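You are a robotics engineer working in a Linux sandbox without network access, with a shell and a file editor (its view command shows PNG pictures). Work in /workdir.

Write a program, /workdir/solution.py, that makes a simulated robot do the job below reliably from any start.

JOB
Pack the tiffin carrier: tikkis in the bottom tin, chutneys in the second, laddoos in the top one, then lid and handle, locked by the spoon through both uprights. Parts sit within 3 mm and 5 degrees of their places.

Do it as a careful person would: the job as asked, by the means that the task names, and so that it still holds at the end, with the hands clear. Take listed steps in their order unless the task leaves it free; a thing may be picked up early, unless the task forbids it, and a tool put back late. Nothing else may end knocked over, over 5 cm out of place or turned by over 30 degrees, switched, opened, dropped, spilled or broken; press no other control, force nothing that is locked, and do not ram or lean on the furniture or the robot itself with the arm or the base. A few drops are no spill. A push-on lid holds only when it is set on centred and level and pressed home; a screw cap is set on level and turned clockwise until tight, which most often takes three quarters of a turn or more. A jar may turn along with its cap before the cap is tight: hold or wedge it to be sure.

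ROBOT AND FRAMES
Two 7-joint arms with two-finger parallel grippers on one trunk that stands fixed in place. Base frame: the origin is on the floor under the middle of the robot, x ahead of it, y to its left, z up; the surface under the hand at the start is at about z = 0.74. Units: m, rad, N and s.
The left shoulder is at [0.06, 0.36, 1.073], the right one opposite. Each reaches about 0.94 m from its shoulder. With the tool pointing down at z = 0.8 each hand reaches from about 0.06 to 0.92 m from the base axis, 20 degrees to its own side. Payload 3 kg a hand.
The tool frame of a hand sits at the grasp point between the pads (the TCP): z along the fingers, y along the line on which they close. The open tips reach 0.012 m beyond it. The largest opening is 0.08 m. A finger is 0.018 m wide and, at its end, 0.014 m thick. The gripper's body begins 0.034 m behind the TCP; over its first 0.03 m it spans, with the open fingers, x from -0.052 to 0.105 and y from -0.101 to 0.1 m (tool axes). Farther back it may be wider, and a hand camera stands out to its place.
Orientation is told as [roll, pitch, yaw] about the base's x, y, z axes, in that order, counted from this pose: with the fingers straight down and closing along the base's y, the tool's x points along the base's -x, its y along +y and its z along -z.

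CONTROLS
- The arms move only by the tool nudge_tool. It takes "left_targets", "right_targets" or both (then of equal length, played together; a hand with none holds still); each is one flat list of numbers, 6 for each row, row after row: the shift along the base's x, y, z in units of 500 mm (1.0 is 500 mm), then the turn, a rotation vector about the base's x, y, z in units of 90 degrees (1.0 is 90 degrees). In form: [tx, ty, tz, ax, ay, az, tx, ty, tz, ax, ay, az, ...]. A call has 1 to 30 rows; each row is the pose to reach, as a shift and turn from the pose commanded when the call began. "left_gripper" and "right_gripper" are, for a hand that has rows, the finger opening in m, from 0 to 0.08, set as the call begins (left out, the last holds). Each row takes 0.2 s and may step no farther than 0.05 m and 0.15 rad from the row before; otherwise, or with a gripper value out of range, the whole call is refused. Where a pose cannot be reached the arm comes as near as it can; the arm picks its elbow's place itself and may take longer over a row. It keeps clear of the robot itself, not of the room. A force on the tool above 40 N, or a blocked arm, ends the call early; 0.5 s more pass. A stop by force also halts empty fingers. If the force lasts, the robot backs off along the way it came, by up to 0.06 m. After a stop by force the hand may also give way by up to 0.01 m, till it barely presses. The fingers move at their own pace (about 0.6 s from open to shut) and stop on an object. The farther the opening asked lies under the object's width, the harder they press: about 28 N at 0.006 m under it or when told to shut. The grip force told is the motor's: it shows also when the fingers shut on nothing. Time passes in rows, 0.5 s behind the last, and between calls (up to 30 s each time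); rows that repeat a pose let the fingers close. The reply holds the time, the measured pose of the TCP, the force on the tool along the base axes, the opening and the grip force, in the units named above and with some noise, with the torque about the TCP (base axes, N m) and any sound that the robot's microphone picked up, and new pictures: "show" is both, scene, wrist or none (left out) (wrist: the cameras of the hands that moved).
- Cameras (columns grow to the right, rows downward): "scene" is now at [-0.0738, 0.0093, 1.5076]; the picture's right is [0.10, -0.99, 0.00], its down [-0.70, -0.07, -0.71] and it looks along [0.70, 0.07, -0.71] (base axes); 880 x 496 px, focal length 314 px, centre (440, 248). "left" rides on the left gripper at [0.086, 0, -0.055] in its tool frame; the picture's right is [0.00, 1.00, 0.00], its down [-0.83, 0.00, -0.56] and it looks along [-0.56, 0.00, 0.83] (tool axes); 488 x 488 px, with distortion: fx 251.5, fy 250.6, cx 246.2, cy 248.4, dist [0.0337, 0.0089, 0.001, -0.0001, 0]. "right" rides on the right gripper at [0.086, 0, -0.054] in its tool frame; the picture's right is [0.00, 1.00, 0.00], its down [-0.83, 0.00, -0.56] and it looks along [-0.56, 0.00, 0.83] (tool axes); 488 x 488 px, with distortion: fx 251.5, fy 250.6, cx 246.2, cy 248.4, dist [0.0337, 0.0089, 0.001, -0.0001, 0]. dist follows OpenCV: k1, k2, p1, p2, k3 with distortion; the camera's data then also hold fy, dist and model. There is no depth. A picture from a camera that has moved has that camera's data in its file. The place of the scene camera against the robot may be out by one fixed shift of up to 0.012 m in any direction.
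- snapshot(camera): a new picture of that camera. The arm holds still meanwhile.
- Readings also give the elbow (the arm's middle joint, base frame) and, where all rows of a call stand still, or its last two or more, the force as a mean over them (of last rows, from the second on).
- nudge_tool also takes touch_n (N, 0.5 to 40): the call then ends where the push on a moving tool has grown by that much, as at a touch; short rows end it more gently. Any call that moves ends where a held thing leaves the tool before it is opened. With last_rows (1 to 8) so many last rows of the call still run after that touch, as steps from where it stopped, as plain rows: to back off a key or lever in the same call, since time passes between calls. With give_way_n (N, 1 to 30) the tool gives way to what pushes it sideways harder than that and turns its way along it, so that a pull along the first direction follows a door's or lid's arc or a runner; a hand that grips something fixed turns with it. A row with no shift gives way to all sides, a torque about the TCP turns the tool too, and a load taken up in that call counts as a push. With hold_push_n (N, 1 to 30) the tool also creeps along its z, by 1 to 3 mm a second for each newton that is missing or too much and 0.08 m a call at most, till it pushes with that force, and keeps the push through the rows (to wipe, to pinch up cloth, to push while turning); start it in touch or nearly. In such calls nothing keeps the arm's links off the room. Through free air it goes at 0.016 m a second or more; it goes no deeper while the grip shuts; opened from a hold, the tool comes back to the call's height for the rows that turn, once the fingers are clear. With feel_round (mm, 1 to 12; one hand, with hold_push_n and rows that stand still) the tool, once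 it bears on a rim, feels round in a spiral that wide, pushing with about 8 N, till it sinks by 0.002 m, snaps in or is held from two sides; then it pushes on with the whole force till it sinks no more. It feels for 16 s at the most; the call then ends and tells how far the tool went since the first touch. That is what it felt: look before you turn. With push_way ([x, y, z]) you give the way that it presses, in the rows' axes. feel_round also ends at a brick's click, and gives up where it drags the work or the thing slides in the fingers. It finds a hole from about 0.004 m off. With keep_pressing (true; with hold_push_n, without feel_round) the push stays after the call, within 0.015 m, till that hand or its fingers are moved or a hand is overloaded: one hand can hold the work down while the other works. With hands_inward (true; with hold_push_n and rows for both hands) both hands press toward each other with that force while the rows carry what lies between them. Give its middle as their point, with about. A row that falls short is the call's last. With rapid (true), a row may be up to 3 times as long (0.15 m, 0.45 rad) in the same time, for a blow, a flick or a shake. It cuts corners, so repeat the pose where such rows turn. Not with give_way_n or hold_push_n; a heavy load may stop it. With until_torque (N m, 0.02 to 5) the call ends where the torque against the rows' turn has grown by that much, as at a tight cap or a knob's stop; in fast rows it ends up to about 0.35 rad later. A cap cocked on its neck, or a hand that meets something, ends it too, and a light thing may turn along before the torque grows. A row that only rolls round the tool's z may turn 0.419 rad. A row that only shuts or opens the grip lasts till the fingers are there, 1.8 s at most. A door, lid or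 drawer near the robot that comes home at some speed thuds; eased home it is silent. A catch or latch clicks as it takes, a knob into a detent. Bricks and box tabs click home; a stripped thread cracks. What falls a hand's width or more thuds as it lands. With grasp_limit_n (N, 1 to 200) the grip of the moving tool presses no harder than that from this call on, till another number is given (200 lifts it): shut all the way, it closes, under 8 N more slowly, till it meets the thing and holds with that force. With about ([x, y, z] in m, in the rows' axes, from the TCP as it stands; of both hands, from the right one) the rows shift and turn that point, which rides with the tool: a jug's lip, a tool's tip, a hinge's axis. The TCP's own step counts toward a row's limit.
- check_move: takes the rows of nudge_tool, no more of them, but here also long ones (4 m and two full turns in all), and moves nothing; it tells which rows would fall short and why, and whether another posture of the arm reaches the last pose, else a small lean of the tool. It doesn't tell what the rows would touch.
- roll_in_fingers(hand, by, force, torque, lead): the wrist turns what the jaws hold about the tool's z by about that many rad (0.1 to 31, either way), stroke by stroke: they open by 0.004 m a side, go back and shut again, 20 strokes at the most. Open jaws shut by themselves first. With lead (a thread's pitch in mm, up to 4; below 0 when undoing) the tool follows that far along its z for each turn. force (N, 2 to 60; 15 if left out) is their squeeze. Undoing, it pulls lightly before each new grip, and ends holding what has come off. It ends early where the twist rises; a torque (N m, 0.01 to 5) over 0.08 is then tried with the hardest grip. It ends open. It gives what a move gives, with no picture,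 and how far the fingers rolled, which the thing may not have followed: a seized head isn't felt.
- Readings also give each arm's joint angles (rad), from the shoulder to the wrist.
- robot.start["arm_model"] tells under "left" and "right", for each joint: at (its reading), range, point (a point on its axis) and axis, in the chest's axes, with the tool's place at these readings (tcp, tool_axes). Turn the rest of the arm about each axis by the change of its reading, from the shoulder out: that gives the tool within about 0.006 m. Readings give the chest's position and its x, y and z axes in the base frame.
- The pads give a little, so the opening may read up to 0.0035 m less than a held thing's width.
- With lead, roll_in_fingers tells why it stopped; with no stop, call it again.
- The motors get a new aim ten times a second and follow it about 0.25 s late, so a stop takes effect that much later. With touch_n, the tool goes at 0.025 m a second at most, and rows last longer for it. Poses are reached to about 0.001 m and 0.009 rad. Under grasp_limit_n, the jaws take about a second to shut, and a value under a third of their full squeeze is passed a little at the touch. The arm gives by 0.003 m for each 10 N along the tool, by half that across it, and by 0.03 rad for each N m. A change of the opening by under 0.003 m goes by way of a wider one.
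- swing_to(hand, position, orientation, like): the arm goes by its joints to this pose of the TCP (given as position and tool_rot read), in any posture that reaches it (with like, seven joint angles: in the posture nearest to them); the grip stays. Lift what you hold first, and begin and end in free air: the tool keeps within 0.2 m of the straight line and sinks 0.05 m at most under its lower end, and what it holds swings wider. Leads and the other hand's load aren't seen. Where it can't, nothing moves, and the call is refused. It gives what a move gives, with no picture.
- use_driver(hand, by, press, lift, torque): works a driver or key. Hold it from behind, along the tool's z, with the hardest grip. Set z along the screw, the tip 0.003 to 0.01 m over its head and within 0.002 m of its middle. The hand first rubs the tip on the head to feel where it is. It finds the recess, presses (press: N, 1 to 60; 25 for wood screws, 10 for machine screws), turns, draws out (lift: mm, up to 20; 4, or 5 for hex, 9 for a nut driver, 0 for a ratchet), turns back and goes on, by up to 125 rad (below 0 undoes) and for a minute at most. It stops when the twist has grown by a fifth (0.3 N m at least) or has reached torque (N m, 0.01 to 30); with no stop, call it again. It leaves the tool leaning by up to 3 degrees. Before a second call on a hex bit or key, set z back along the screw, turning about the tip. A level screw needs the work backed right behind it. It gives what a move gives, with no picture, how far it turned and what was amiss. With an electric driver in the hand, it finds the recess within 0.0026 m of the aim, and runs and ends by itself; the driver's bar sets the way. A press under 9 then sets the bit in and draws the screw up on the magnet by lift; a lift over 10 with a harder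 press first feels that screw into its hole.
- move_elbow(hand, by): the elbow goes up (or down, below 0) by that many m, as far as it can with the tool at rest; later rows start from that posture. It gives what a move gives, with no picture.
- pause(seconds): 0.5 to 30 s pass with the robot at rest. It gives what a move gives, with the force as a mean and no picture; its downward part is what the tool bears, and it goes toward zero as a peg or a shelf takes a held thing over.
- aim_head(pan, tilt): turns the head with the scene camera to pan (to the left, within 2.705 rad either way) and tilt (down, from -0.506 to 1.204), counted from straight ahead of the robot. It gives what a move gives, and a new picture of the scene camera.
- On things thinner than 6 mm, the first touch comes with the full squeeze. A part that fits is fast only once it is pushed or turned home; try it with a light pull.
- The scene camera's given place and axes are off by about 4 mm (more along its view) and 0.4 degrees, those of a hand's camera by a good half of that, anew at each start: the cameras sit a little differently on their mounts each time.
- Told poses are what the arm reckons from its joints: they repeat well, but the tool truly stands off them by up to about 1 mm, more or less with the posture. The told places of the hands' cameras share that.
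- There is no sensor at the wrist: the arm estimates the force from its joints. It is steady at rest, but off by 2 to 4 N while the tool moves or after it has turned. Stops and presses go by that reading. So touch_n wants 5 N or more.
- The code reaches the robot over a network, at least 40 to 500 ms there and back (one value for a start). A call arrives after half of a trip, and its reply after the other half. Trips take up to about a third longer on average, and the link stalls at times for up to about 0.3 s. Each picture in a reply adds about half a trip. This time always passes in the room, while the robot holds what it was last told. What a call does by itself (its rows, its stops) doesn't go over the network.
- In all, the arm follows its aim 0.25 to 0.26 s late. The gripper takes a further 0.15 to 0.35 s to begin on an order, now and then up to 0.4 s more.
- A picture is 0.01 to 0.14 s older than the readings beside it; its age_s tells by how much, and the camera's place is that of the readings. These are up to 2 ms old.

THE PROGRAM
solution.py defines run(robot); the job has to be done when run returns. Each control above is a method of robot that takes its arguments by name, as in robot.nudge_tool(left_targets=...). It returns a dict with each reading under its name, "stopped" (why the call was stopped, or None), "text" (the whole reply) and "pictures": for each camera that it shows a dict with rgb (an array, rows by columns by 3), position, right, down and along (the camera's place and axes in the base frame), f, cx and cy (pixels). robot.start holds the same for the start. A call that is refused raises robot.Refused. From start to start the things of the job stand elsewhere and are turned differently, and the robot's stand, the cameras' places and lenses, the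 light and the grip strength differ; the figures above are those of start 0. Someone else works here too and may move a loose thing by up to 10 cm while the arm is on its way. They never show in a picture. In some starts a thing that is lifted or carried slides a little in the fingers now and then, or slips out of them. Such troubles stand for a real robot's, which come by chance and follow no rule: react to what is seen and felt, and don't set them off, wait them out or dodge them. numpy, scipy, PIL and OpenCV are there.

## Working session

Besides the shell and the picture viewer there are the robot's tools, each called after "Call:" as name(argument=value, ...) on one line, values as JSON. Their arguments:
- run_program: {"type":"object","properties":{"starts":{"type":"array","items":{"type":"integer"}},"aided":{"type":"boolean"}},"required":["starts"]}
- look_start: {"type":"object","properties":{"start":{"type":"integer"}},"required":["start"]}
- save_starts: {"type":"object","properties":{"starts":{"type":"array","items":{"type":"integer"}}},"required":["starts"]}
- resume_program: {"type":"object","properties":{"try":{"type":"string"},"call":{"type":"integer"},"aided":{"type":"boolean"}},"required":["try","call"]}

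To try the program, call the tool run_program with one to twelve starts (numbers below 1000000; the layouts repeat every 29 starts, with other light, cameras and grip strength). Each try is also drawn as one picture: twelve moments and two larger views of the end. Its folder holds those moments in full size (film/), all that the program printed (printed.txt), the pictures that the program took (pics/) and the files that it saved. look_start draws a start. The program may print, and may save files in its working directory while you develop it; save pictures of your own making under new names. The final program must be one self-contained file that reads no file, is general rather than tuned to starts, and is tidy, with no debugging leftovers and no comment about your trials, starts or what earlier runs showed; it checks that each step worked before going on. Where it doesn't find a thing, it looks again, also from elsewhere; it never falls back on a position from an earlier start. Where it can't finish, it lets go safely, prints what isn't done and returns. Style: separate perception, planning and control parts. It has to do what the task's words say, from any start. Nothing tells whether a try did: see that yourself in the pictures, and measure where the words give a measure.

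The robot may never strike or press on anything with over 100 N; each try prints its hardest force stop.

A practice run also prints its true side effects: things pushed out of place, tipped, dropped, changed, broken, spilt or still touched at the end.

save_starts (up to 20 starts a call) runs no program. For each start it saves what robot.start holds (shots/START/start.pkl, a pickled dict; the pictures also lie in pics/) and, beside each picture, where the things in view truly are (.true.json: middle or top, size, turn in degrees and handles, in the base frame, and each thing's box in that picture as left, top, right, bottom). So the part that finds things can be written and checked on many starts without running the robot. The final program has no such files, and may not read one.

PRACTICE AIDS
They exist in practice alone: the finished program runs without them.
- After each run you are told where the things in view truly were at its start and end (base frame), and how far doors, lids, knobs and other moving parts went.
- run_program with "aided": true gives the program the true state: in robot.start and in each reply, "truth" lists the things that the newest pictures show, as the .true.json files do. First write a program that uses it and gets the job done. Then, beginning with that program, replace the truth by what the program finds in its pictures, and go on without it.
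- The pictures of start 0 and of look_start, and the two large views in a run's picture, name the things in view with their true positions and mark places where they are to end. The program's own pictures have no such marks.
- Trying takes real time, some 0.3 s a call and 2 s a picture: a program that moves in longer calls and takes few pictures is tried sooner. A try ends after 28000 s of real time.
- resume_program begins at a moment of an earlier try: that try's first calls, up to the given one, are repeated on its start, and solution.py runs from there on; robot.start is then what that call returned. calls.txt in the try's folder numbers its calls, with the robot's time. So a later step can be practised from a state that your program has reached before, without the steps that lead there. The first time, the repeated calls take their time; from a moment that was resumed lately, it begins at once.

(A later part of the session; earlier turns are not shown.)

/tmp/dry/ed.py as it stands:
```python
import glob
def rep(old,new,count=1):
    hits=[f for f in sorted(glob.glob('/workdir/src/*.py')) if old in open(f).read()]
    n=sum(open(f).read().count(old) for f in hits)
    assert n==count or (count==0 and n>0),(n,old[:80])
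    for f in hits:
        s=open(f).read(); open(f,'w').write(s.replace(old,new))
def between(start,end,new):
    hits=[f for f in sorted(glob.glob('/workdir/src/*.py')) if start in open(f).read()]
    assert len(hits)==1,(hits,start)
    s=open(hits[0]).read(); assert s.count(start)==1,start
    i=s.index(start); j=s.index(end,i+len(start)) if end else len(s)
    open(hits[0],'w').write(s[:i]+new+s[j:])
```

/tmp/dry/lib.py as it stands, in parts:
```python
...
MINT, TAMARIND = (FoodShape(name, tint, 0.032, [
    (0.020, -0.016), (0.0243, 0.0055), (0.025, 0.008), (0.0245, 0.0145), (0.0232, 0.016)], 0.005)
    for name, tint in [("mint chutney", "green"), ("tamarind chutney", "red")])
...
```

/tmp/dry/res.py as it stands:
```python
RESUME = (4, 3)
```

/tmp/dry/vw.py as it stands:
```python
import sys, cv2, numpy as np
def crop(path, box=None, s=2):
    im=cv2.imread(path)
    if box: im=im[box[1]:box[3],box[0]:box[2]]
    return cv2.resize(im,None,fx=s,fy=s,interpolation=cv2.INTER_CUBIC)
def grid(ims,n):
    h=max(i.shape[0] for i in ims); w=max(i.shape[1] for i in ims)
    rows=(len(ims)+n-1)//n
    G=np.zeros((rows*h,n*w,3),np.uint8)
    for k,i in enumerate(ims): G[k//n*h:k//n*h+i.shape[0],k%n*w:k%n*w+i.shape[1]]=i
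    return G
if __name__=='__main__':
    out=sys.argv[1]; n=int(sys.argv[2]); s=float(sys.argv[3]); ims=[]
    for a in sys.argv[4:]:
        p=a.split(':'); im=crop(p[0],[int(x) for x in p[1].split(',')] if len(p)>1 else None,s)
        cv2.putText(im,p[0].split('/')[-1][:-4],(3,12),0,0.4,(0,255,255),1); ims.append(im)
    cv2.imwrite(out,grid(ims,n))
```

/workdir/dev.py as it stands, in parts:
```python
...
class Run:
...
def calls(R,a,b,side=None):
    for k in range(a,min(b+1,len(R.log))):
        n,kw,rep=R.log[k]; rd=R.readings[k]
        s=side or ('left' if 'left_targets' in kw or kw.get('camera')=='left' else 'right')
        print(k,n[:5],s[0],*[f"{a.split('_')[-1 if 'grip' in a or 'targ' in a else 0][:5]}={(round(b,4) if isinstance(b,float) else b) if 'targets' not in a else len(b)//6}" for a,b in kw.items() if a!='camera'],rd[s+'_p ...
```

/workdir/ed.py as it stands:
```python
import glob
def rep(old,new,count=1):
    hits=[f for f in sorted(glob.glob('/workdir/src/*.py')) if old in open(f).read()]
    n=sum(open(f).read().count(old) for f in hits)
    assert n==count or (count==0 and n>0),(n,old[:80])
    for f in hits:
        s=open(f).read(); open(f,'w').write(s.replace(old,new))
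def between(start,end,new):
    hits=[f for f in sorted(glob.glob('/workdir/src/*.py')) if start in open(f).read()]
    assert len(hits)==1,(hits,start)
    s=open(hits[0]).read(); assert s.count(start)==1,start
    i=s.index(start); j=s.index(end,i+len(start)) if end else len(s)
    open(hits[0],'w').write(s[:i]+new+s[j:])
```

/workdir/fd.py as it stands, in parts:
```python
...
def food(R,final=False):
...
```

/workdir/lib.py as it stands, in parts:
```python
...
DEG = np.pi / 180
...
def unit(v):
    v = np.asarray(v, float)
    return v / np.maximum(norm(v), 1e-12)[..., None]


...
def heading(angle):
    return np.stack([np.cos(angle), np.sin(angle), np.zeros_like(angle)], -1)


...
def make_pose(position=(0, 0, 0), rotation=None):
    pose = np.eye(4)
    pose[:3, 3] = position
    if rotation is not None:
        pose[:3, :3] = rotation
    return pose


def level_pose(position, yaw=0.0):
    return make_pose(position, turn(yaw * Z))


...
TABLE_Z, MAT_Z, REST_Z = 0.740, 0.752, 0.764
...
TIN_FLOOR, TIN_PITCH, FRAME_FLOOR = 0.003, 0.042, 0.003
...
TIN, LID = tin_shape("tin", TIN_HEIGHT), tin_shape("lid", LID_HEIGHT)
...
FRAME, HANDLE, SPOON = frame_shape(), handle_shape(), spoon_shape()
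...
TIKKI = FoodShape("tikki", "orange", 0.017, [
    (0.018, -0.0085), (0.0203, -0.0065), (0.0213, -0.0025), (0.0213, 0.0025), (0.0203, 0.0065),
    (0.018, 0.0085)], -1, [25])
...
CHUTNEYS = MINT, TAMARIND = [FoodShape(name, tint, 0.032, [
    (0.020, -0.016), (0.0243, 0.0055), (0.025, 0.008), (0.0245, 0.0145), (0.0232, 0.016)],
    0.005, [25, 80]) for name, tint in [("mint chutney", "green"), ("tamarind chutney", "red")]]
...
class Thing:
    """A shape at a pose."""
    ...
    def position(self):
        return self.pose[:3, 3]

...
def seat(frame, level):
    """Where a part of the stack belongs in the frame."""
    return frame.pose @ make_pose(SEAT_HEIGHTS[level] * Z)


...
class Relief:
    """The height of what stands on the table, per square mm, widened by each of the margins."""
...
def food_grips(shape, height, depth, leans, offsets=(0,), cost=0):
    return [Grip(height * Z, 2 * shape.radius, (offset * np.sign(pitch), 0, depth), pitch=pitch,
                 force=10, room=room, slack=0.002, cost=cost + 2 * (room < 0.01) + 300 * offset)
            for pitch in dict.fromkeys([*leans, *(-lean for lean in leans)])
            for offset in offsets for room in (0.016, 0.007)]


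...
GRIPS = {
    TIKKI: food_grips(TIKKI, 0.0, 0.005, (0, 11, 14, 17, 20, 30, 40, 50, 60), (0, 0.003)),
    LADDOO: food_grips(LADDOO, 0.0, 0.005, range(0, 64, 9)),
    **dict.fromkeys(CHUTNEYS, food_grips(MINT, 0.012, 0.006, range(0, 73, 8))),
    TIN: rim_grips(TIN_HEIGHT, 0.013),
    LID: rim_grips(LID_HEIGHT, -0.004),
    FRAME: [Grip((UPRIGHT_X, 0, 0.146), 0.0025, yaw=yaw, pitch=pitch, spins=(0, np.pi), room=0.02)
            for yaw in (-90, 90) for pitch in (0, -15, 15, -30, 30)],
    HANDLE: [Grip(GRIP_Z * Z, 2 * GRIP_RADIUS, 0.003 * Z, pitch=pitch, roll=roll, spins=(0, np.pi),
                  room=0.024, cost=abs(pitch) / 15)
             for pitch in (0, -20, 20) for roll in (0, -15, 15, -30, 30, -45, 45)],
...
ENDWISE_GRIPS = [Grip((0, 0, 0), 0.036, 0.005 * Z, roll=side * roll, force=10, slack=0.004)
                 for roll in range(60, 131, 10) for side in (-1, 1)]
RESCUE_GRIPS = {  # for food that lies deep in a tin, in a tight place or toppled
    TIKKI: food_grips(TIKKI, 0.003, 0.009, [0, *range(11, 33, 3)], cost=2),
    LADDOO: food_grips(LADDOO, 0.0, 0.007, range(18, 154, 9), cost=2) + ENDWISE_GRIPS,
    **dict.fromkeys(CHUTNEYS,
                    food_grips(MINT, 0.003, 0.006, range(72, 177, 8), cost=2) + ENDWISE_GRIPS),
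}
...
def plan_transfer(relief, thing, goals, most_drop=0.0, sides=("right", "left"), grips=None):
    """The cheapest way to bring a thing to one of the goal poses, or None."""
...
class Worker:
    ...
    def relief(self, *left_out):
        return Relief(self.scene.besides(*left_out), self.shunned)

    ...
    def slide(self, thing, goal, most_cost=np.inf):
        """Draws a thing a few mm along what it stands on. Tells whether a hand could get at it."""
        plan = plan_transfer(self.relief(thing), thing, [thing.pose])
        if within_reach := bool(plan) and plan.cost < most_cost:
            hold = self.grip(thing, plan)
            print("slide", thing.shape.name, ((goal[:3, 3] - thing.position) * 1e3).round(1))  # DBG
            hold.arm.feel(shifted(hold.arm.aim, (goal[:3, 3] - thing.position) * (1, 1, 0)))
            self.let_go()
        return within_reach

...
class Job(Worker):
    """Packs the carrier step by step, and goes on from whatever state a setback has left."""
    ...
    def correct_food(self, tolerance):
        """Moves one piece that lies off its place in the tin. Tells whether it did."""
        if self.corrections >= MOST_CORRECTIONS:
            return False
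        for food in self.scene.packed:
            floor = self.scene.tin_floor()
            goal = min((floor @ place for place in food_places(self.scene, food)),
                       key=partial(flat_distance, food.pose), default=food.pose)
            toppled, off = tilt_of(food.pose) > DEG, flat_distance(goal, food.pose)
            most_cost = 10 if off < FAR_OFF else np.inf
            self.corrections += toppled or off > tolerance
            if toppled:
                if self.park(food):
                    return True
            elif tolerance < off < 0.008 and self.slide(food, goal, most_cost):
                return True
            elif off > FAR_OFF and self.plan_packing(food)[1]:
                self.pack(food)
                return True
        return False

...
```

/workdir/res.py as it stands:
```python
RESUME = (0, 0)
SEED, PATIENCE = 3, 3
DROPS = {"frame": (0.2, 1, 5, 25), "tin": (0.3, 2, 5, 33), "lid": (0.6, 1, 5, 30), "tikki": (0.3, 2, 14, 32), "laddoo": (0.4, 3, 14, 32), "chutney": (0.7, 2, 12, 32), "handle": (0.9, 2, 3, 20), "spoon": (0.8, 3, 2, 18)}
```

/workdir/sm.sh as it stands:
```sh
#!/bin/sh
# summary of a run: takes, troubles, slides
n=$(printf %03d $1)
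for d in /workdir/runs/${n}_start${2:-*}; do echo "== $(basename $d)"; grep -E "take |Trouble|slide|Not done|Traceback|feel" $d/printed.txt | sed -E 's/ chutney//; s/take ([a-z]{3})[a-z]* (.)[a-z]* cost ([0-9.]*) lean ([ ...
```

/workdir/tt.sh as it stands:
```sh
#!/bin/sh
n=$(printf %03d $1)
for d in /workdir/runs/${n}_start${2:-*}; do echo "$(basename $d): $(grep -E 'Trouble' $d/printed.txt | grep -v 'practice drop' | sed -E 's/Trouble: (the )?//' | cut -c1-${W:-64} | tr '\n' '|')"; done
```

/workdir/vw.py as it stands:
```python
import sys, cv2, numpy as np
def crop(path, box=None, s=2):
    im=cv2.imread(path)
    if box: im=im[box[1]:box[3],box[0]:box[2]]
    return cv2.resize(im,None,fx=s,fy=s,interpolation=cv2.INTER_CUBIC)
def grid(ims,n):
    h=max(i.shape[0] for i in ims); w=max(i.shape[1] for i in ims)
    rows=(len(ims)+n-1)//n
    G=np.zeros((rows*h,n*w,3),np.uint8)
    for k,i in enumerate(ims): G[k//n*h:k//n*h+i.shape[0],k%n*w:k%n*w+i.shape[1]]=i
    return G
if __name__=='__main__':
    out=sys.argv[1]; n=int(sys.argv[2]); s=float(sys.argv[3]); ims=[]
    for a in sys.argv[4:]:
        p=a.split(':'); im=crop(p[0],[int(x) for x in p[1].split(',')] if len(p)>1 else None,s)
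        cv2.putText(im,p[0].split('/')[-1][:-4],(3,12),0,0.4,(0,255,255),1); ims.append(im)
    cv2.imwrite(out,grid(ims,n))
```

```bash
cd /workdir && cat > e_sl.py <<'E'
from ed import *
rep('food_grips(MINT, 0.012, 0.006, range(0, 73, 8))','food_grips(MINT, 0.012, 0.006, range(0, 73, 6))')
rep('''    **dict.fromkeys(CHUTNEYS,
                    food_grips(MINT, 0.003, 0.006, range(72, 177, 8), cost=2) + ENDWISE_GRIPS),
''','''    **dict.fromkeys(CHUTNEYS,
                    food_grips(MINT, 0.003, 0.006, range(72, 177, 8), cost=2) + ENDWISE_GRIPS),
}
SHALLOW_GRIPS = {  # enough to draw food along a tin's floor
    TIKKI: RESCUE_GRIPS[TIKKI],
    **dict.fromkeys(CHUTNEYS, food_grips(MINT, 0.013, 0.0095, (16, 18, 20), cost=2)),
''')
rep('''        plan = plan_transfer(self.relief(thing), thing, [thing.pose])
''','''        grips = GRIPS[thing.shape] + SHALLOW_GRIPS.get(thing.shape, [])
        plan = plan_transfer(self.relief(thing), thing, [thing.pose], grips=grips)
''')
rep('most_cost = 10 if off','most_cost = 15 if off')
E
python3 e_sl.py; cat > off.py <<'E'

# ---- development: food set down off its place
_food_places = food_places
def food_places(scene, food):
    if food in scene.packed: return _food_places(scene, food)
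    rng = np.random.default_rng(int(abs(food.position[1]) * 1e2) + 100 * len(scene.packed))
    menu = scene.menu(); keep = menu[food.shape]
    if rng.random() < (0.9 if food.shape in CHUTNEYS else 0.3):
        way = heading(rng.uniform(0, 7))[:2]
        if food.shape in CHUTNEYS: way = unit(way * (2.5, 1))
        menu[food.shape] = np.array(keep) + rng.uniform(0.004, 0.007) * way
    try: return _food_places(scene, food)
    finally: menu[food.shape] = keep
_add = Job.add_part
def _add_part(self):
    if len(self.scene.stack) == 3: raise RuntimeError("enough")
    _add(self)
Job.add_part = _add_part
E
./build.sh rec.py res.py off.py
cat > t60.py <<'E'
from dev import *
fr=Thing(FRAME,level_pose((0.62,0.1,TABLE_Z),90*DEG)); tins=[Thing(TIN,seat(fr,k)) for k in(0,1)]
floor=seat(fr,1)@make_pose(TIN_FLOOR*Z)
for x,y in [(23,0),(25,1),(33,0),(36,0),(29,4),(33,-3),(-25,0),(-35,0)]:
    pot=Thing(MINT,floor@make_pose((x/1e3,y/1e3,0.016))); o=Thing(MINT,floor@make_pose((-np.sign(x)*0.029,0,0.016)))
    p=plan_transfer(Relief([fr,*tins,o]),pot,[pot.pose],grips=GRIPS[MINT]+SHALLOW_GRIPS[MINT])
    print(x,y,p and (round(p.cost,1),p.side,p.grip in SHALLOW_GRIPS[MINT],round(p.raised*1e3,1)))
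E
python3 t60.py
```

```text
23 0 (np.float64(10.4), 'right', True, np.float64(0.0))
25 1 (np.float64(9.9), 'left', True, np.float64(2.0))
33 0 (np.float64(11.4), 'left', True, np.float64(0.0))
36 0 None
29 4 (np.float64(9.9), 'left', True, np.float64(0.4))
33 -3 (np.float64(15.2), 'left', True, np.float64(0.0))
-25 0 (np.float64(9.2), 'right', True, np.float64(2.0))
-35 0 (np.float64(14.6), 'right', True, np.float64(0.0))
```

```bash
cd /workdir && python3 - <<'E'
from ed import *
rep("food_grips(MINT, 0.013, 0.0095, (16, 18, 20), cost=2)","food_grips(MINT, 0.013, 0.0095, (16, 18, 20), (0, 0.004), cost=2)")
rep("tolerance < off < 0.008","tolerance < off < 0.01")
E
./build.sh rec.py res.py off.py; sed -i 's/(36,0),/(36,0),(38,0),(35,3),(29,7),/' t60.py; python3 t60.py
```

```text
23 0 (np.float64(10.0), 'right', True, np.float64(0.0))
25 1 (np.float64(9.9), 'left', True, np.float64(2.0))
33 0 (np.float64(11.4), 'left', True, np.float64(0.0))
36 0 (np.float64(14.1), 'left', True, np.float64(0.2))
38 0 (np.float64(16.4), 'left', True, np.float64(0.2))
35 3 (np.float64(14.1), 'left', True, np.float64(0.2))
29 7 (np.float64(9.8), 'left', True, np.float64(0.1))
29 4 (np.float64(9.9), 'left', True, np.float64(0.4))
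33 -3 (np.float64(11.6), 'left', True, np.float64(1.6))
-25 0 (np.float64(9.2), 'right', True, np.float64(2.0))
-35 0 (np.float64(13.6), 'right', True, np.float64(0.2))
```

Call:
run_program(starts=[3,8,15,20,24], aided=true)

```text
start 3: the program ran to its end; ended at 752 s after 378 calls; force stops 0; side effects: none; picture: runs/038_start3/film.png
truly, at the start (base frame, m): tiffin frame middle [0.716, 0.119, 0.824], turned -74.0 degrees; tiffin tin middle [0.64, 0.307, 0.776], turned -85.0 degrees; tiffin tin middle [0.6, 0.506, 0.776], turned -42.0 degrees; tiffin tin middle [0.804, 0.321, 0.776], turned -85.0 degrees; shallow tiffin lid middle [0.843, 0.524, 0.761], turned -124.0 degrees; fried tikki middle [0.592, -0.016, 0.76], turned -42.0 degrees; laddoo middle [0.668, -0.046, 0.768], turned -90.0 degrees; fried tikki middle [0.535, -0.105, 0.748], turned -146.0 degrees; laddoo middle [0.668, -0.122, 0.768], turned -90.0 degrees; fried tikki middle [0.606, -0.162, 0.76], turned 16.0 degrees; laddoo middle [0.668, -0.198, 0.768], turned -90.0 degrees; fried tikki middle [0.548, -0.268, 0.756], turned -28.0 degrees; laddoo middle [0.673, -0.255, 0.768], turned -104.0 degrees; mint chutney middle [0.762, -0.058, 0.768], turned 178.0 degrees; tamarind chutney middle [0.86, -0.001, 0.768], turned 137.0 degrees; carrying handle middle [0.75, -0.205, 0.787], turned -90.0 degrees
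truly, at the end (base frame, m): tiffin frame middle [0.607, 0.114, 0.824], turned -90.0 degrees; tiffin tin middle [0.608, 0.116, 0.809], turned -122.0 degrees; tiffin tin middle [0.608, 0.115, 0.851], turned -119.0 degrees; tiffin tin middle [0.607, 0.116, 0.767], turned -148.0 degrees; shallow tiffin lid middle [0.843, 0.524, 0.761], turned -124.0 degrees; laddoo middle [0.631, 0.138, 0.846], turned -100.0 degrees; laddoo middle [0.584, 0.138, 0.846], turned 141.0 degrees; laddoo middle [0.585, 0.092, 0.846], turned -171.0 degrees; laddoo middle [0.631, 0.093, 0.846], turned -18.0 degrees; carrying handle middle [0.75, -0.205, 0.787], turned -90.0 degrees; locking spoon middle [0.825, -0.204, 0.763], turned -90.0 degrees; food board middle [0.715, -0.16, 0.752], turned -90.0 degrees; tin board middle [0.715, 0.396, 0.746], turned -85.0 degrees
^^^^^^^^^^^^^^^^^
  File "solution.py", line 2487, in carry_on
    self.add_part()
    ~~~~~~~~~~~~~^^
  File "solution.py", line 2591, in _add_part
    if len(self.scene.stack) == 3: raise RuntimeError("enough")
                                   ^^^^^^^^^^^^^^^^^^^^^^^^^^^^
RuntimeError: enough

start 8: the program ran to its end; ended at 1123 s after 625 calls; force stops 0; side effects: none; picture: runs/038_start8/film.png
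truly, at the start (base frame, m): tiffin frame middle [0.622, 0.227, 0.824], turned 12.0 degrees; tiffin tin middle [0.614, 0.418, 0.776], turned -91.0 degrees; tiffin tin middle [0.589, 0.602, 0.776], turned 12.0 degrees; tiffin tin middle [0.779, 0.415, 0.776], turned -91.0 degrees; shallow tiffin lid middle [0.789, 0.601, 0.761], turned 41.0 degrees; fried tikki middle [0.573, 0.094, 0.76], turned -17.0 degrees; laddoo middle [0.637, 0.05, 0.768], turned -28.0 degrees; fried tikki middle [0.57, 0.019, 0.76], turned -90.0 degrees; laddoo middle [0.658, -0.028, 0.768], turned 115.0 degrees; fried tikki middle [0.545, -0.103, 0.755], turned -15.0 degrees; laddoo middle [0.668, -0.098, 0.768], turned -90.0 degrees; fried tikki middle [0.59, -0.194, 0.76], turned 56.0 degrees; laddoo middle [0.668, -0.174, 0.768], turned -90.0 degrees; mint chutney middle [0.763, 0.069, 0.768], turned -176.0 degrees; tamarind chutney middle [0.859, 0.1, 0.768], turned 3.0 degrees; carrying handle middle [0.75, -0.105, 0.787], turned -90.0 degrees
truly, at the end (base frame, m): tiffin frame middle [0.639, 0.204, 0.824], turned 90.0 degrees; tiffin tin middle [0.614, 0.418, 0.776], turned -91.0 degrees; tiffin tin middle [0.64, 0.205, 0.767], turned -85.0 degrees; tiffin tin middle [0.779, 0.415, 0.776], turned -91.0 degrees; shallow tiffin lid middle [0.789, 0.601, 0.761], turned 41.0 degrees; fried tikki middle [0.573, 0.094, 0.76], turned -17.0 degrees; laddoo middle [0.637, 0.05, 0.768], turned -28.0 degrees; fried tikki middle [0.57, 0.019, 0.76], turned -90.0 degrees; laddoo middle [0.658, -0.028, 0.768], turned 115.0 degrees; fried tikki middle [0.593, -0.138, 0.76], turned 18.0 degrees; laddoo middle [0.668, -0.098, 0.768], turned -90.0 degrees; fried tikki middle [0.599, -0.058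, 0.76], turned 59.0 degrees; laddoo middle [0.668, -0.174, 0.768], turned -90.0 degrees; mint chutney middle [0.763, 0.069, 0.768], turned -176.0 degrees; tamarind chutney middle [0.859, 0.1, 0.768], turned 3.0 degrees; carrying handle middle [0.75, -0.105, 0.787], turned -90.0 degrees
.1 -0.  -0.  -0.1  0. ] 0.55 30
[618] in hand tikki [ 0.  -0.   0.1 -0.  -0.1  0. ] 0.58 30
[624] Trouble: no hand can bring the tikki to its place
[625] Not done; not in place: tikki, tikki, tikki, tikki, mint chutney, tamarind chutney, laddoo, laddoo, laddoo, laddoo, tin, tin, lid, handle, spoon

start 15: the program ran to its end; ended at 782 s after 363 calls; force stops 0; side effects: none; picture: runs/038_start15/film.png
truly, at the start (base frame, m): tiffin frame middle [0.735, 0.22, 0.824], turned -90.0 degrees; tiffin tin middle [0.634, 0.394, 0.776], turned -86.0 degrees; tiffin tin middle [0.624, 0.611, 0.776], turned -162.0 degrees; tiffin tin middle [0.799, 0.406, 0.776], turned -86.0 degrees; shallow tiffin lid middle [0.818, 0.591, 0.761], turned 143.0 degrees; fried tikki middle [0.65, 0.116, 0.756], turned -84.0 degrees; laddoo middle [0.668, 0.054, 0.768], turned -90.0 degrees; fried tikki middle [0.606, 0.012, 0.76], turned -69.0 degrees; laddoo middle [0.668, -0.022, 0.768], turned -90.0 degrees; fried tikki middle [0.595, -0.098, 0.76], turned 10.0 degrees; laddoo middle [0.668, -0.098, 0.768], turned -90.0 degrees; fried tikki middle [0.6, -0.206, 0.76], turned -52.0 degrees; laddoo middle [0.668, -0.174, 0.768], turned -90.0 degrees; mint chutney middle [0.754, 0.102, 0.768], turned -159.0 degrees; tamarind chutney middle [0.867, 0.135, 0.756], turned -69.0 degrees; carrying handle middle [0.75, -0.105, 0.787], turned -90.0 degrees
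truly, at the end (base frame, m): tiffin frame middle [0.639, 0.192, 0.824], turned -92.0 degrees; tiffin tin middle [0.641, 0.192, 0.851], turned -127.0 degrees; tiffin tin middle [0.641, 0.192, 0.767], turned 104.0 degrees; tiffin tin middle [0.641, 0.192, 0.809], turned -163.0 degrees; shallow tiffin lid middle [0.818, 0.591, 0.761], turned 143.0 degrees; laddoo middle [0.665, 0.166, 0.846], turned 169.0 degrees; laddoo middle [0.62, 0.216, 0.846], turned 1.0 degrees; laddoo middle [0.617, 0.169, 0.846], turned 112.0 degrees; laddoo middle [0.666, 0.214, 0.846], turned 70.0 degrees; carrying handle middle [0.75, -0.105, 0.787], turned -90.0 degrees; locking spoon middle [0.825, -0.104, 0.763], turned -90.0 degrees; food board middle [0.715, -0.06, 0.752], turned -90.0 degrees
^^^^^^^^^^^^^^^^^
  File "solution.py", line 2487, in carry_on
    self.add_part()
    ~~~~~~~~~~~~~^^
  File "solution.py", line 2591, in _add_part
    if len(self.scene.stack) == 3: raise RuntimeError("enough")
                                   ^^^^^^^^^^^^^^^^^^^^^^^^^^^^
RuntimeError: enough

start 20: the program ran to its end; ended at 706 s after 326 calls; force stops 0; side effects: none; picture: runs/038_start20/film.png
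truly, at the start (base frame, m): tiffin frame middle [0.78, 0.065, 0.824], turned 20.0 degrees; tiffin tin middle [0.614, 0.265, 0.776], turned -92.0 degrees; tiffin tin middle [0.601, 0.486, 0.776], turned 62.0 degrees; tiffin tin middle [0.779, 0.26, 0.776], turned -92.0 degrees; shallow tiffin lid middle [0.828, 0.503, 0.76], turned 44.0 degrees; fried tikki middle [0.57, -0.04, 0.756], turned -24.0 degrees; laddoo middle [0.664, -0.106, 0.768], turned -94.0 degrees; fried tikki middle [0.559, -0.177, 0.76], turned -95.0 degrees; laddoo middle [0.635, -0.19, 0.768], turned -169.0 degrees; fried tikki middle [0.581, -0.254, 0.76], turned 6.0 degrees; laddoo middle [0.654, -0.258, 0.768], turned -94.0 degrees; fried tikki middle [0.576, -0.329, 0.76], turned 56.0 degrees; laddoo middle [0.649, -0.334, 0.768], turned -94.0 degrees; mint chutney middle [0.743, -0.097, 0.768], turned -94.0 degrees; tamarind chutney middle [0.829, -0.088, 0.768], turned 103.0 degrees; carrying handle middle [0.735, -0.27, 0.787], turned -94.0 degrees
truly, at the end (base frame, m): tiffin frame middle [0.598, 0.088, 0.824], turned -90.0 degrees; tiffin tin middle [0.599, 0.089, 0.851], turned -105.0 degrees; tiffin tin middle [0.598, 0.089, 0.767], turned -22.0 degrees; tiffin tin middle [0.598, 0.089, 0.809], turned -159.0 degrees; shallow tiffin lid middle [0.828, 0.503, 0.76], turned 44.0 degrees; laddoo middle [0.621, 0.113, 0.846], turned -67.0 degrees; laddoo middle [0.575, 0.066, 0.846], turned -136.0 degrees; laddoo middle [0.576, 0.112, 0.846], turned 98.0 degrees; laddoo middle [0.622, 0.066, 0.846], turned -15.0 degrees; carrying handle middle [0.735, -0.27, 0.787], turned -94.0 degrees; locking spoon middle [0.81, -0.274, 0.763], turned -94.0 degrees; food board middle [0.703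, -0.223, 0.752], turned -94.0 degrees; tin board middle [0.699, 0.345, 0.746], turned -92.0 degrees
^^^^^^^^^^^^^^^^^
  File "solution.py", line 2487, in carry_on
    self.add_part()
    ~~~~~~~~~~~~~^^
  File "solution.py", line 2591, in _add_part
    if len(self.scene.stack) == 3: raise RuntimeError("enough")
                                   ^^^^^^^^^^^^^^^^^^^^^^^^^^^^
RuntimeError: enough

start 24: the program ran to its end; ended at 965 s after 463 calls; force stops 0; side effects: none; picture: runs/038_start24/film.png
truly, at the start (base frame, m): tiffin frame middle [0.747, 0.128, 0.824], turned -107.0 degrees; tiffin tin middle [0.636, 0.331, 0.776], turned -85.0 degrees; tiffin tin middle [0.605, 0.545, 0.776], turned -29.0 degrees; tiffin tin middle [0.8, 0.344, 0.776], turned -85.0 degrees; shallow tiffin lid middle [0.804, 0.601, 0.759], turned 145.0 degrees; fried tikki middle [0.612, 0.069, 0.748], turned -40.0 degrees; laddoo middle [0.662, -0.031, 0.768], turned -145.0 degrees; fried tikki middle [0.593, -0.134, 0.76], turned -63.0 degrees; laddoo middle [0.661, -0.146, 0.768], turned -83.0 degrees; fried tikki middle [0.598, -0.23, 0.76], turned 17.0 degrees; laddoo middle [0.662, -0.197, 0.768], turned 106.0 degrees; fried tikki middle [0.571, -0.308, 0.76], turned -146.0 degrees; laddoo middle [0.679, -0.297, 0.768], turned -83.0 degrees; mint chutney middle [0.726, -0.023, 0.768], turned 98.0 degrees; tamarind chutney middle [0.83, -0.038, 0.768], turned -171.0 degrees; carrying handle middle [0.753, -0.218, 0.787], turned -83.0 degrees
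truly, at the end (base frame, m): tiffin frame middle [0.609, 0.072, 0.824], turned -90.0 degrees; tiffin tin middle [0.609, 0.073, 0.851], turned -133.0 degrees; tiffin tin middle [0.61, 0.073, 0.767], turned -120.0 degrees; tiffin tin middle [0.609, 0.072, 0.809], turned -157.0 degrees; shallow tiffin lid middle [0.804, 0.601, 0.759], turned 145.0 degrees; laddoo middle [0.587, 0.049, 0.846], turned -82.0 degrees; laddoo middle [0.633, 0.094, 0.846], turned -57.0 degrees; laddoo middle [0.633, 0.05, 0.846], turned 116.0 degrees; laddoo middle [0.587, 0.094, 0.846], turned -115.0 degrees; carrying handle middle [0.753, -0.218, 0.787], turned -83.0 degrees; locking spoon middle [0.827, -0.209, 0.763], turned -83.0 degrees; food board middle [0.712, -0.178, 0.752], turned -83.0 degrees
^^^^^^^^^^^^^^^^^
  File "solution.py", line 2487, in carry_on
    self.add_part()
    ~~~~~~~~~~~~~^^
  File "solution.py", line 2591, in _add_part
    if len(self.scene.stack) == 3: raise RuntimeError("enough")
                                   ^^^^^^^^^^^^^^^^^^^^^^^^^^^^
RuntimeError: enough
```

```bash
cd /workdir; W=90 ./tt.sh 38; python3 fd.py 38/3 38/8 38/15 38/20 38/24; ./sm.sh 38 | cut -c1-900
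```

```text
038_start15: [85] right arm was stopped in row 12 (right hand): the held thing left the tool; the comma|
038_start20: 
038_start24: [33] frame is not where it was|[129] right arm was stopped in row 12 (right hand): the held thing left the tool; the comm|[317] right arm was stopped in row 8 (right hand): the held thing left the tool; the comma|
038_start3: [37] tin is not where it was|
038_start8: [84] fingers met something on their way to the tikki|[170] no hand can bring the tikki to its place|[268] no hand can bring the tikki to its place|[365] no hand can bring the tikki to its place|[464] no hand can bring the tikki to its place|[523] right arm was stopped in row 8 (right hand): the held thing left the tool; the comma|[624] no hand can bring the tikki to its place|
38/3 tik 111:24,24 | tik 125:18,-23 | tik 142:-23,24 | tik 158:-26,-24 | min 202:-34,1 > 211:-29,0 | tam 248:26,-1 > 262:29,0 | lad 307:18,23 > 368:22,23 | lad 321:23,-23 | lad 335:-23,-24 | lad 351:-23,23 > 352:-23,23
38/8 
38/15 tik 126:-24,-24 > 229:-23,-26 | tik 142:24,25 | tik 156:24,-23 | tik 171:-25,23 | min 215:-29,-1 | tam 228:26,-1 > 245:30,1 | lad 303:-23,24 > 304:-23,24 | lad 322:24,-22 | lad 338:-23,-22 | lad 353:25,25
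38/20 tik 72:-22,-20 | tik 87:25,23 | tik 101:24,-24 | tik 134:-31,22 | min 179:-27,-4 > 227:-30,1 | tam 197:31,3 > 211:30,0 | lad 270:23,23 | lad 285:-23,-23 > 286:-23,-23 | lad 299:23,-24 | lad 315:-24,22 > 316:-24,22
38/24 tik 105:-21,24 | tik 119:24,-23 | tik 170:-24,-24 | tik 187:25,25 | min 230:-24,-4 > 240:-28,0 | tam 261:29,-4 > 275:29,0 | lad 356:-18,-21 > 418:-22,-22 | lad 371:23,24 > 372:23,24 | lad 385:-21,24 > 386:-21,24 | lad 402:31,-25 > 452:23,-22 > 453:24,-22
== 038_start15
[17] tik l c2.1 l17|[34] fra l c0.7|[53] tin l c0.0|[67] feel [ 0.1 -0.2 1.4 -2.1 0.8 0.4]|[77] tik r c11.3 l11 d10|[85] Trouble: the right arm was stopped in row 12 (right hand): the held thing left the tool; the commanded pose is now the measured one|[114] tik r c12.4 l11 d12|[129] tik l c9.0 l11 d7|[144] tik l c9.2 l14 d9|[158] tik l c10.9 l14 d6|[179] tin l c0.1|[203] min l c6.1 l18 d4|[217] tam l c6.6 l24|[239] tam l c12.4 l16|[244] slide tamarind [ 1.5 -3. -0. ]|[253] tin l c0.9|[258] slide tin [ -1.7 0.2 -45.8]|[267] tin l c0.1|[291] lad r c3.9 l27 d2|[309] lad l c2.5 l18|[325] lad l c3.8 l18|[341] lad l c6.3 l18 d9|Traceback (most recent call last):|
== 038_start20
[16] fra r c0.6|[36] tin l c0.0|[60] tik r c6.3 l11 d8|[74] tik r c9.6 l11 d3|[89] tik r c9.9 l14 d7|[103] tik r c3.3 l30 d1|[120] tik l c11.5 l11 d16|[142] tin l c0.0|[156] feel [-0. 0.1 0.7 -3.6 -0.3 1.7]|[168] min r c4.3 l18|[184] tam r c7.2 l18 d5|[205] tam r c12.1 l18|[210] slide tamarind [-2.6 2. 0. ]|[221] min l c10.8 l18|[226] slide mint [5.1 2. 0. ]|[235] tin l c0.1|[259] lad r c1.6 l18|[273] lad r c3.5 l27 d2|[288] lad r c3.3 l18|[303] lad l c4.3 l18 d1|Traceback (most recent call last):|
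== 038_start24
[16] tik r c0.0|[31] fra r c0.6 l15|[33] Trouble: the frame is not where it was|[50] fra r c0.2|[69] tin l c0.0|[93] tik r c6.9 l14 d9|[107] tik r c9.3 l11 d13|[121] tik r c10.0 l14 d7|[129] Trouble: the right arm was stopped in row 12 (right hand): the held thing left the tool; the commanded pose is now the measured one|[158] tik r c10.1 l14 d7|[174] tik r c10.6 l14 d7|[196] tin l c0.0|[218] min l c3.4 l12|[234] min r c7.7 l16|[239] slide mint [4.3 5.3 0. ]|[248] tam r c7.4 l18 d5|[269] tam r c9.6 l18|[274] slide tamarind [5.1 0.3 0. ]|[285] tin l c0.0|[309] lad r c1.9 l18|[317] Trouble: the right arm was stopped in row 8 (right hand): the held thing left the tool; the commanded pose is now the measured one|[345] lad r c2.0 l18|[359] lad r c3.0 l18|[374] lad r c3.8 l9|[389] lad l c10.9 l18 d9|[412] lad r c8.8 l18|[417] slide laddoo [-0.7 3.9 0. ]|[426] lad r c10.9 l18|[441] lad r c3.8 l
== 038_start3
[16] fra r c0.4 l15|[35] tin l c0.0|[37] Trouble: the tin is not where it was|[60] tin l c0.0|[84] tik r c0.6 l11|[99] tik r c7.5 l11 d3|[113] tik r c9.7 l11 d17|[128] tik l c9.1 l14 d3|[145] tik r c12.3 l14 d13|[168] tin l c0.1|[190] min l c8.5 l24|[205] min l c14.1 l20|[210] slide mint [-1.4 -5. 0. ]|[221] tam r c3.9 l36|[236] tam r c5.7 l12 d11|[256] tam r c11.0 l16|[261] slide tamarind [ 1.8 -3. 0. ]|[272] tin l c0.0|[296] lad r c2.0 l18|[310] lad r c3.5 l18|[324] lad r c3.7 l18|[339] lad l c4.8 l18 d3|[362] lad r c13.1 l18|[367] slide laddoo [-0.4 -4.1 0. ]|Traceback (most recent call last):|
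== 038_start8
[16] fra r c0.6|[39] tin l c0.1|[63] tik r c0.0|[79] tik l c9.1 l11 d7|[84] feel [ 0.2 -0.4 16.4 0. -0. 1.6]|[84] Trouble: the fingers met something on their way to the tikki|[110] tik r c1.1 l14|[125] tik r c0.0|[140] tik r c0.0|[150] feel [ 0.2 0.2 -0.5 0.1 -0. 3.1]|[155] tik r c0.0|[170] Trouble: no hand can bring the tikki to its place|[208] tik r c0.0|[223] tik r c0.0|[238] tik r c0.0|[253] tik r c0.0|[268] Trouble: no hand can bring the tikki to its place|[305] tik r c0.0|[320] tik r c0.0|[335] tik r c0.0|[350] tik r c0.0|[365] Trouble: no hand can bring the tikki to its place|[404] tik r c0.0|[419] tik r c0.0|[434] tik r c0.0|[449] tik r c0.0|[464] Trouble: no hand can bring the tikki to its place|[500] tik r c0.0|[515] tik r c0.0|[523] Trouble: the right arm was stopped in row 8 (right hand): the held thing left the tool; the commanded pose is now the measured one|[564] tik r c0.
```

```bash
cd /workdir && grep -E '^\[([0-9]{1,2}|1[0-2][0-9])\]' runs/038_start8/printed.txt | grep -v 'in hand' | sed "s/'//g" | cut -c1-900; python3 - <<'E'
from dev import *
R=Run('38/8'); calls(R,79,86)
E
```

```text
[15] frames [(np.float64(0.48), [0.623, 0.227])]
[15] on stack tin [   5.     3.5  -15.   202.  -205.4   -4. ] 0.28 1401
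[15] tool handle () [([0.751, -0.104, 0.764], 2, 0.88)]
[15] tool spoon () [([0.827, -0.08, 0.763], 0, 0.83), ([0.559, -0.093, 0.756], 1, 0.3), ([0.555, 0.012, 0.765], 4, 0.37), ([0.688, 0.109, 0.757], 1, 0.38)]
[15] scene [(frame, [0.623, 0.227, 0.74], 0), (tin, [0.59, 0.602, 0.752], 0), (tin, [0.615, 0.418, 0.752], 0), (tin, [0.78, 0.414, 0.752], 0), (lid, [0.79, 0.601, 0.752], 0), (laddoo, [0.669, -0.173, 0.768], 0), (tikki, [0.571, 0.02, 0.76], 0), (laddoo, [0.669, -0.097, 0.768], 0), (laddoo, [0.637, 0.051, 0.768], 0), (tikki, [0.546, -0.102, 0.756], 27), (tikki, [0.574, 0.095, 0.76], 0), (laddoo, [0.659, -0.027, 0.768], 0), (tikki, [0.591, -0.193, 0.76], 0), (mint chutney, [0.762, 0.07, 0.768], 0), (tamarind chutney, [0.859, 0.1, 0.768], 0), (handle, [0.751, -0.104, 0.764], 0), (spoon, [0.827, -0.08, 0.763], 0), (mat, [0.697, 0.496, 0.74], 0), (mat, [0.714, -0.06, 0.74], 0), (card, [0.991, 0.209, 0.74], 0)]
[16] take frame right cost 0.6 lean 0 raised 0.0 drop 0.0
[18] follow frame [-0.4  1.1  1.   1.3  5.1 16.8] 0.87 449
[21] width 0.0029 37.8
[37] follow frame [ -0.2   0.7   1.5   1.3   0.1 -10.9] 0.69 1359
[39] take tin left cost 0.1 lean 0 raised 0.0 drop 0.0
[41] follow tin [0.1 0.4 0.  1.9 3.3 0.1] 0.7 278
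[44] width 0.0023 38.1
[48] follow frame [-0.  -1.1 -0.1 -3.7 -0.3  0.3] 0.68 488
[61] follow tin [ 0.1  0.2  0.5 -6.   1.6  0.5] 0.71 947
[61] follow frame [ 0.6 -0.4 -0.7 -0.8 -0.3  5.3] 0.5 413
[61] seated? tin [0.4 0.6 0.4] 0.4
[63] take tikki right cost 0.0 lean 0 raised 0.0 drop 0.0
[65] follow tikki [-0.1 -0.5  0.1  0.  -0.  -0. ] 0.77 45
[68] width 0.0428 8.1
[79] take tikki left cost 9.1 lean 11 raised 1.9 drop 7.1
[82] follow tikki [ 0.7 -0.1  0.  -0.  -0.   0. ] 0.79 44
[84] feel [ 0.2 -0.4 16.4  0.  -0.   1.6] stopped in row 3 (left hand): the force on the tool changed by as much [-0.2  0.3  0.4]
[84] Trouble: the fingers met something on their way to the tikki
[101] frames [(np.float64(0.38), [0.64, 0.204]), (np.float64(0.39), [0.64, 0.204])]
[101] on stack tin [   0.9   -0.    -4.4 -179.5 -216.     1.4] 0.16 1630
[101] tool handle () [([0.752, -0.104, 0.764], 2, 0.86)]
[101] tool spoon () [([0.827, -0.079, 0.763], 0, 0.84), ([0.555, 0.015, 0.766], 1, 0.43), ([0.578, 0.209, 0.76], 1, 0.32)]
[101] scene [(frame, [0.64, 0.204, 0.74], 0), (tin, [0.639, 0.204, 0.743], 0), (tin, [0.615, 0.418, 0.752], 0), (tin, [0.78, 0.415, 0.752], 0), (lid, [0.79, 0.601, 0.752], 0), (laddoo, [0.669, -0.173, 0.768], 0), (laddoo, [0.659, -0.027, 0.768], 0), (laddoo, [0.669, -0.097, 0.768], 0), (laddoo, [0.638, 0.051, 0.768], 0), (tikki, [0.571, 0.02, 0.76], 0), (tikki, [0.574, 0.095, 0.76], 0), (tikki, [0.546, -0.102, 0.756], 27), (mint chutney, [0.763, 0.069, 0.768], 0), (tamarind chutney, [0.859, 0.1, 0.768], 0), (tikki, [0.6, -0.057, 0.76], 0), (handle, [0.752, -0.104, 0.764], 0), (spoon, [0.827, -0.079, 0.763], 0), (mat, [0.697, 0.496, 0.74], 0), (mat, [0.714, -0.06, 0.74], 0), (card, [0.991, 0.209, 0.74], 0)]
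[109] follow tin [ 0.4 -0.2  0.  -0.   0.   0.1] 0.74 947
[109] follow frame [-0.1 -0.5 -0.6  0.7 -0.   5.2] 0.54 414
[109] packed []
[110] take tikki right cost 1.1 lean 14 raised 0.8 drop 0.0
[112] follow tikki [-0.3 -0.5 -0.1  0.   0.   0. ] 0.69 46
[115] width 0.0424 5.9
[125] take tikki right cost 0.0 lean 0 raised 0.0 drop 0.0
[127] follow tikki [ 0.1  0.1  0.1  0.  -0.   0. ] 0.78 45
79 nudge r gripp=0.08 targe=12 [0.6593, -0.3802, 1.0128] [0.002, 0.003, 0.002] w 0.0798 0.0 F [-0.1, -1.3, -1.4]  
80 nudge l gripp=0.0586 targe=14 [0.53, 0.3619, 0.9352] [-0.004, -0.094, -0.054] w 0.059 0.1 F [0.6, -1.2, -0.7]  
81 nudge l gripp=0.0586 targe=16 [0.6033, -0.0859, 0.8397] [-0.001, -0.192, -0.103] w 0.059 0.1 F [0.5, -1.8, -1.0]  
82 snaps l [0.6033, -0.0859, 0.8397] [-0.001, -0.192, -0.103] w 0.059 0.1 F [0.5, -1.8, -1.0]  
83 nudge l gripp=0.0586 targe=4 [0.6042, -0.0864, 0.8064] [-0.001, -0.192, -0.103] w 0.059 0.1 F [0.6, -1.9, -0.6]  
84 nudge l touch=9 targe=3 [0.6042, -0.0863, 0.7831] [0.0, -0.192, -0.103] w 0.059 0.1 F [-0.2, 0.3, 0.4] stopped in row 3 (left hand): the force on the tool changed by as much as was as 
85 nudge l gripp=0.08 targe=18 [0.5306, 0.3602, 0.9087] [0.0, -0.1, -0.054] w 0.08 0.0 F [-0.1, 0.4, 0.1]  
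86 nudge l gripp=0.08 targe=15 [0.4571, 0.8104, 1.0127] [0.002, -0.002, 0.0] w 0.08 0.1 F [1.3, 0.0, 1.6]  
```

```bash
cd /workdir; grep -E '^\[(1[2-9][0-9]|2[0-6][0-9])\]' runs/038_start8/printed.txt | grep scene | sed "s/'//g" | grep -oE '\((tikki|frame), [^)]*\)' | tr '\n' ' '; cat t51.py; cat > t61.py <<'E'
from dev import *
R=Run('38/8')
for k in range(110,270):
    n,kw,rep=R.log[k]
    if kw.get('right_gripper')==0: print(k,R.readings[k]['right_position'])
E
python3 t61.py
```

```text
(frame, [0.64, 0.204, 0.74], 0) (tikki, [0.571, 0.02, 0.76], 0) (tikki, [0.574, 0.095, 0.76], 0) (tikki, [0.6, -0.057, 0.76], 0) (tikki, [0.595, -0.179, 0.76], 0) """survey replay: t51.py RUN lastcall level"""
from dev import *
import sys,re
def survey_views(R,k):
    sh=[s for s in R.shots if s[0]<=k]; out=[]
    for s in sh[::-1]:
        if out and out[-1][0]-s[0]>3 or R.log[s[0]][0]!='snapshot': break
        out.append(s)
    n=18 if len(out)>=18 else 10
    return [R.view(*s) for s in out[:n]]
def replay(r,k,level):
    R=Run(r); V=survey_views(R,k); S=Scene()
    f=[t for e in R.log[max(0,k-14):k+1] for t in e[2].get('truth') or [] if t['name']=='tiffin frame'][-1]
    S.frame=Thing(FRAME,level_pose((*f['centre'][:2],.74),f['yaw']%180*DEG)); S.stack=[Thing(STACK[i],seat(S.frame,i)) for i in range(level)]
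    t=time.process_time(); S.find_all(V); print(r,k,len(V),'views',round(time.process_time()-t),'s')
    return R,V,S
if __name__=='__main__':
    A=sys.argv[1:]
    for r,k,level in zip(A[::3],A[1::3],A[2::3]):
        R,V,S=replay(r,int(k),int(level))
        print([(t.shape.name[:4],t.position.round(3).tolist(),round(tilt_of(t.pose)/DEG)) for t in S.loose])
115 [0.545, -0.1031, 0.761]
130 [0.5936, -0.1795, 0.7661]
145 [0.5937, -0.1803, 0.7654]
160 [0.5949, -0.1798, 0.7653]
213 [0.594, -0.1801, 0.7657]
228 [0.5941, -0.1801, 0.7651]
243 [0.5942, -0.1799, 0.7654]
258 [0.5941, -0.1799, 0.7652]
```

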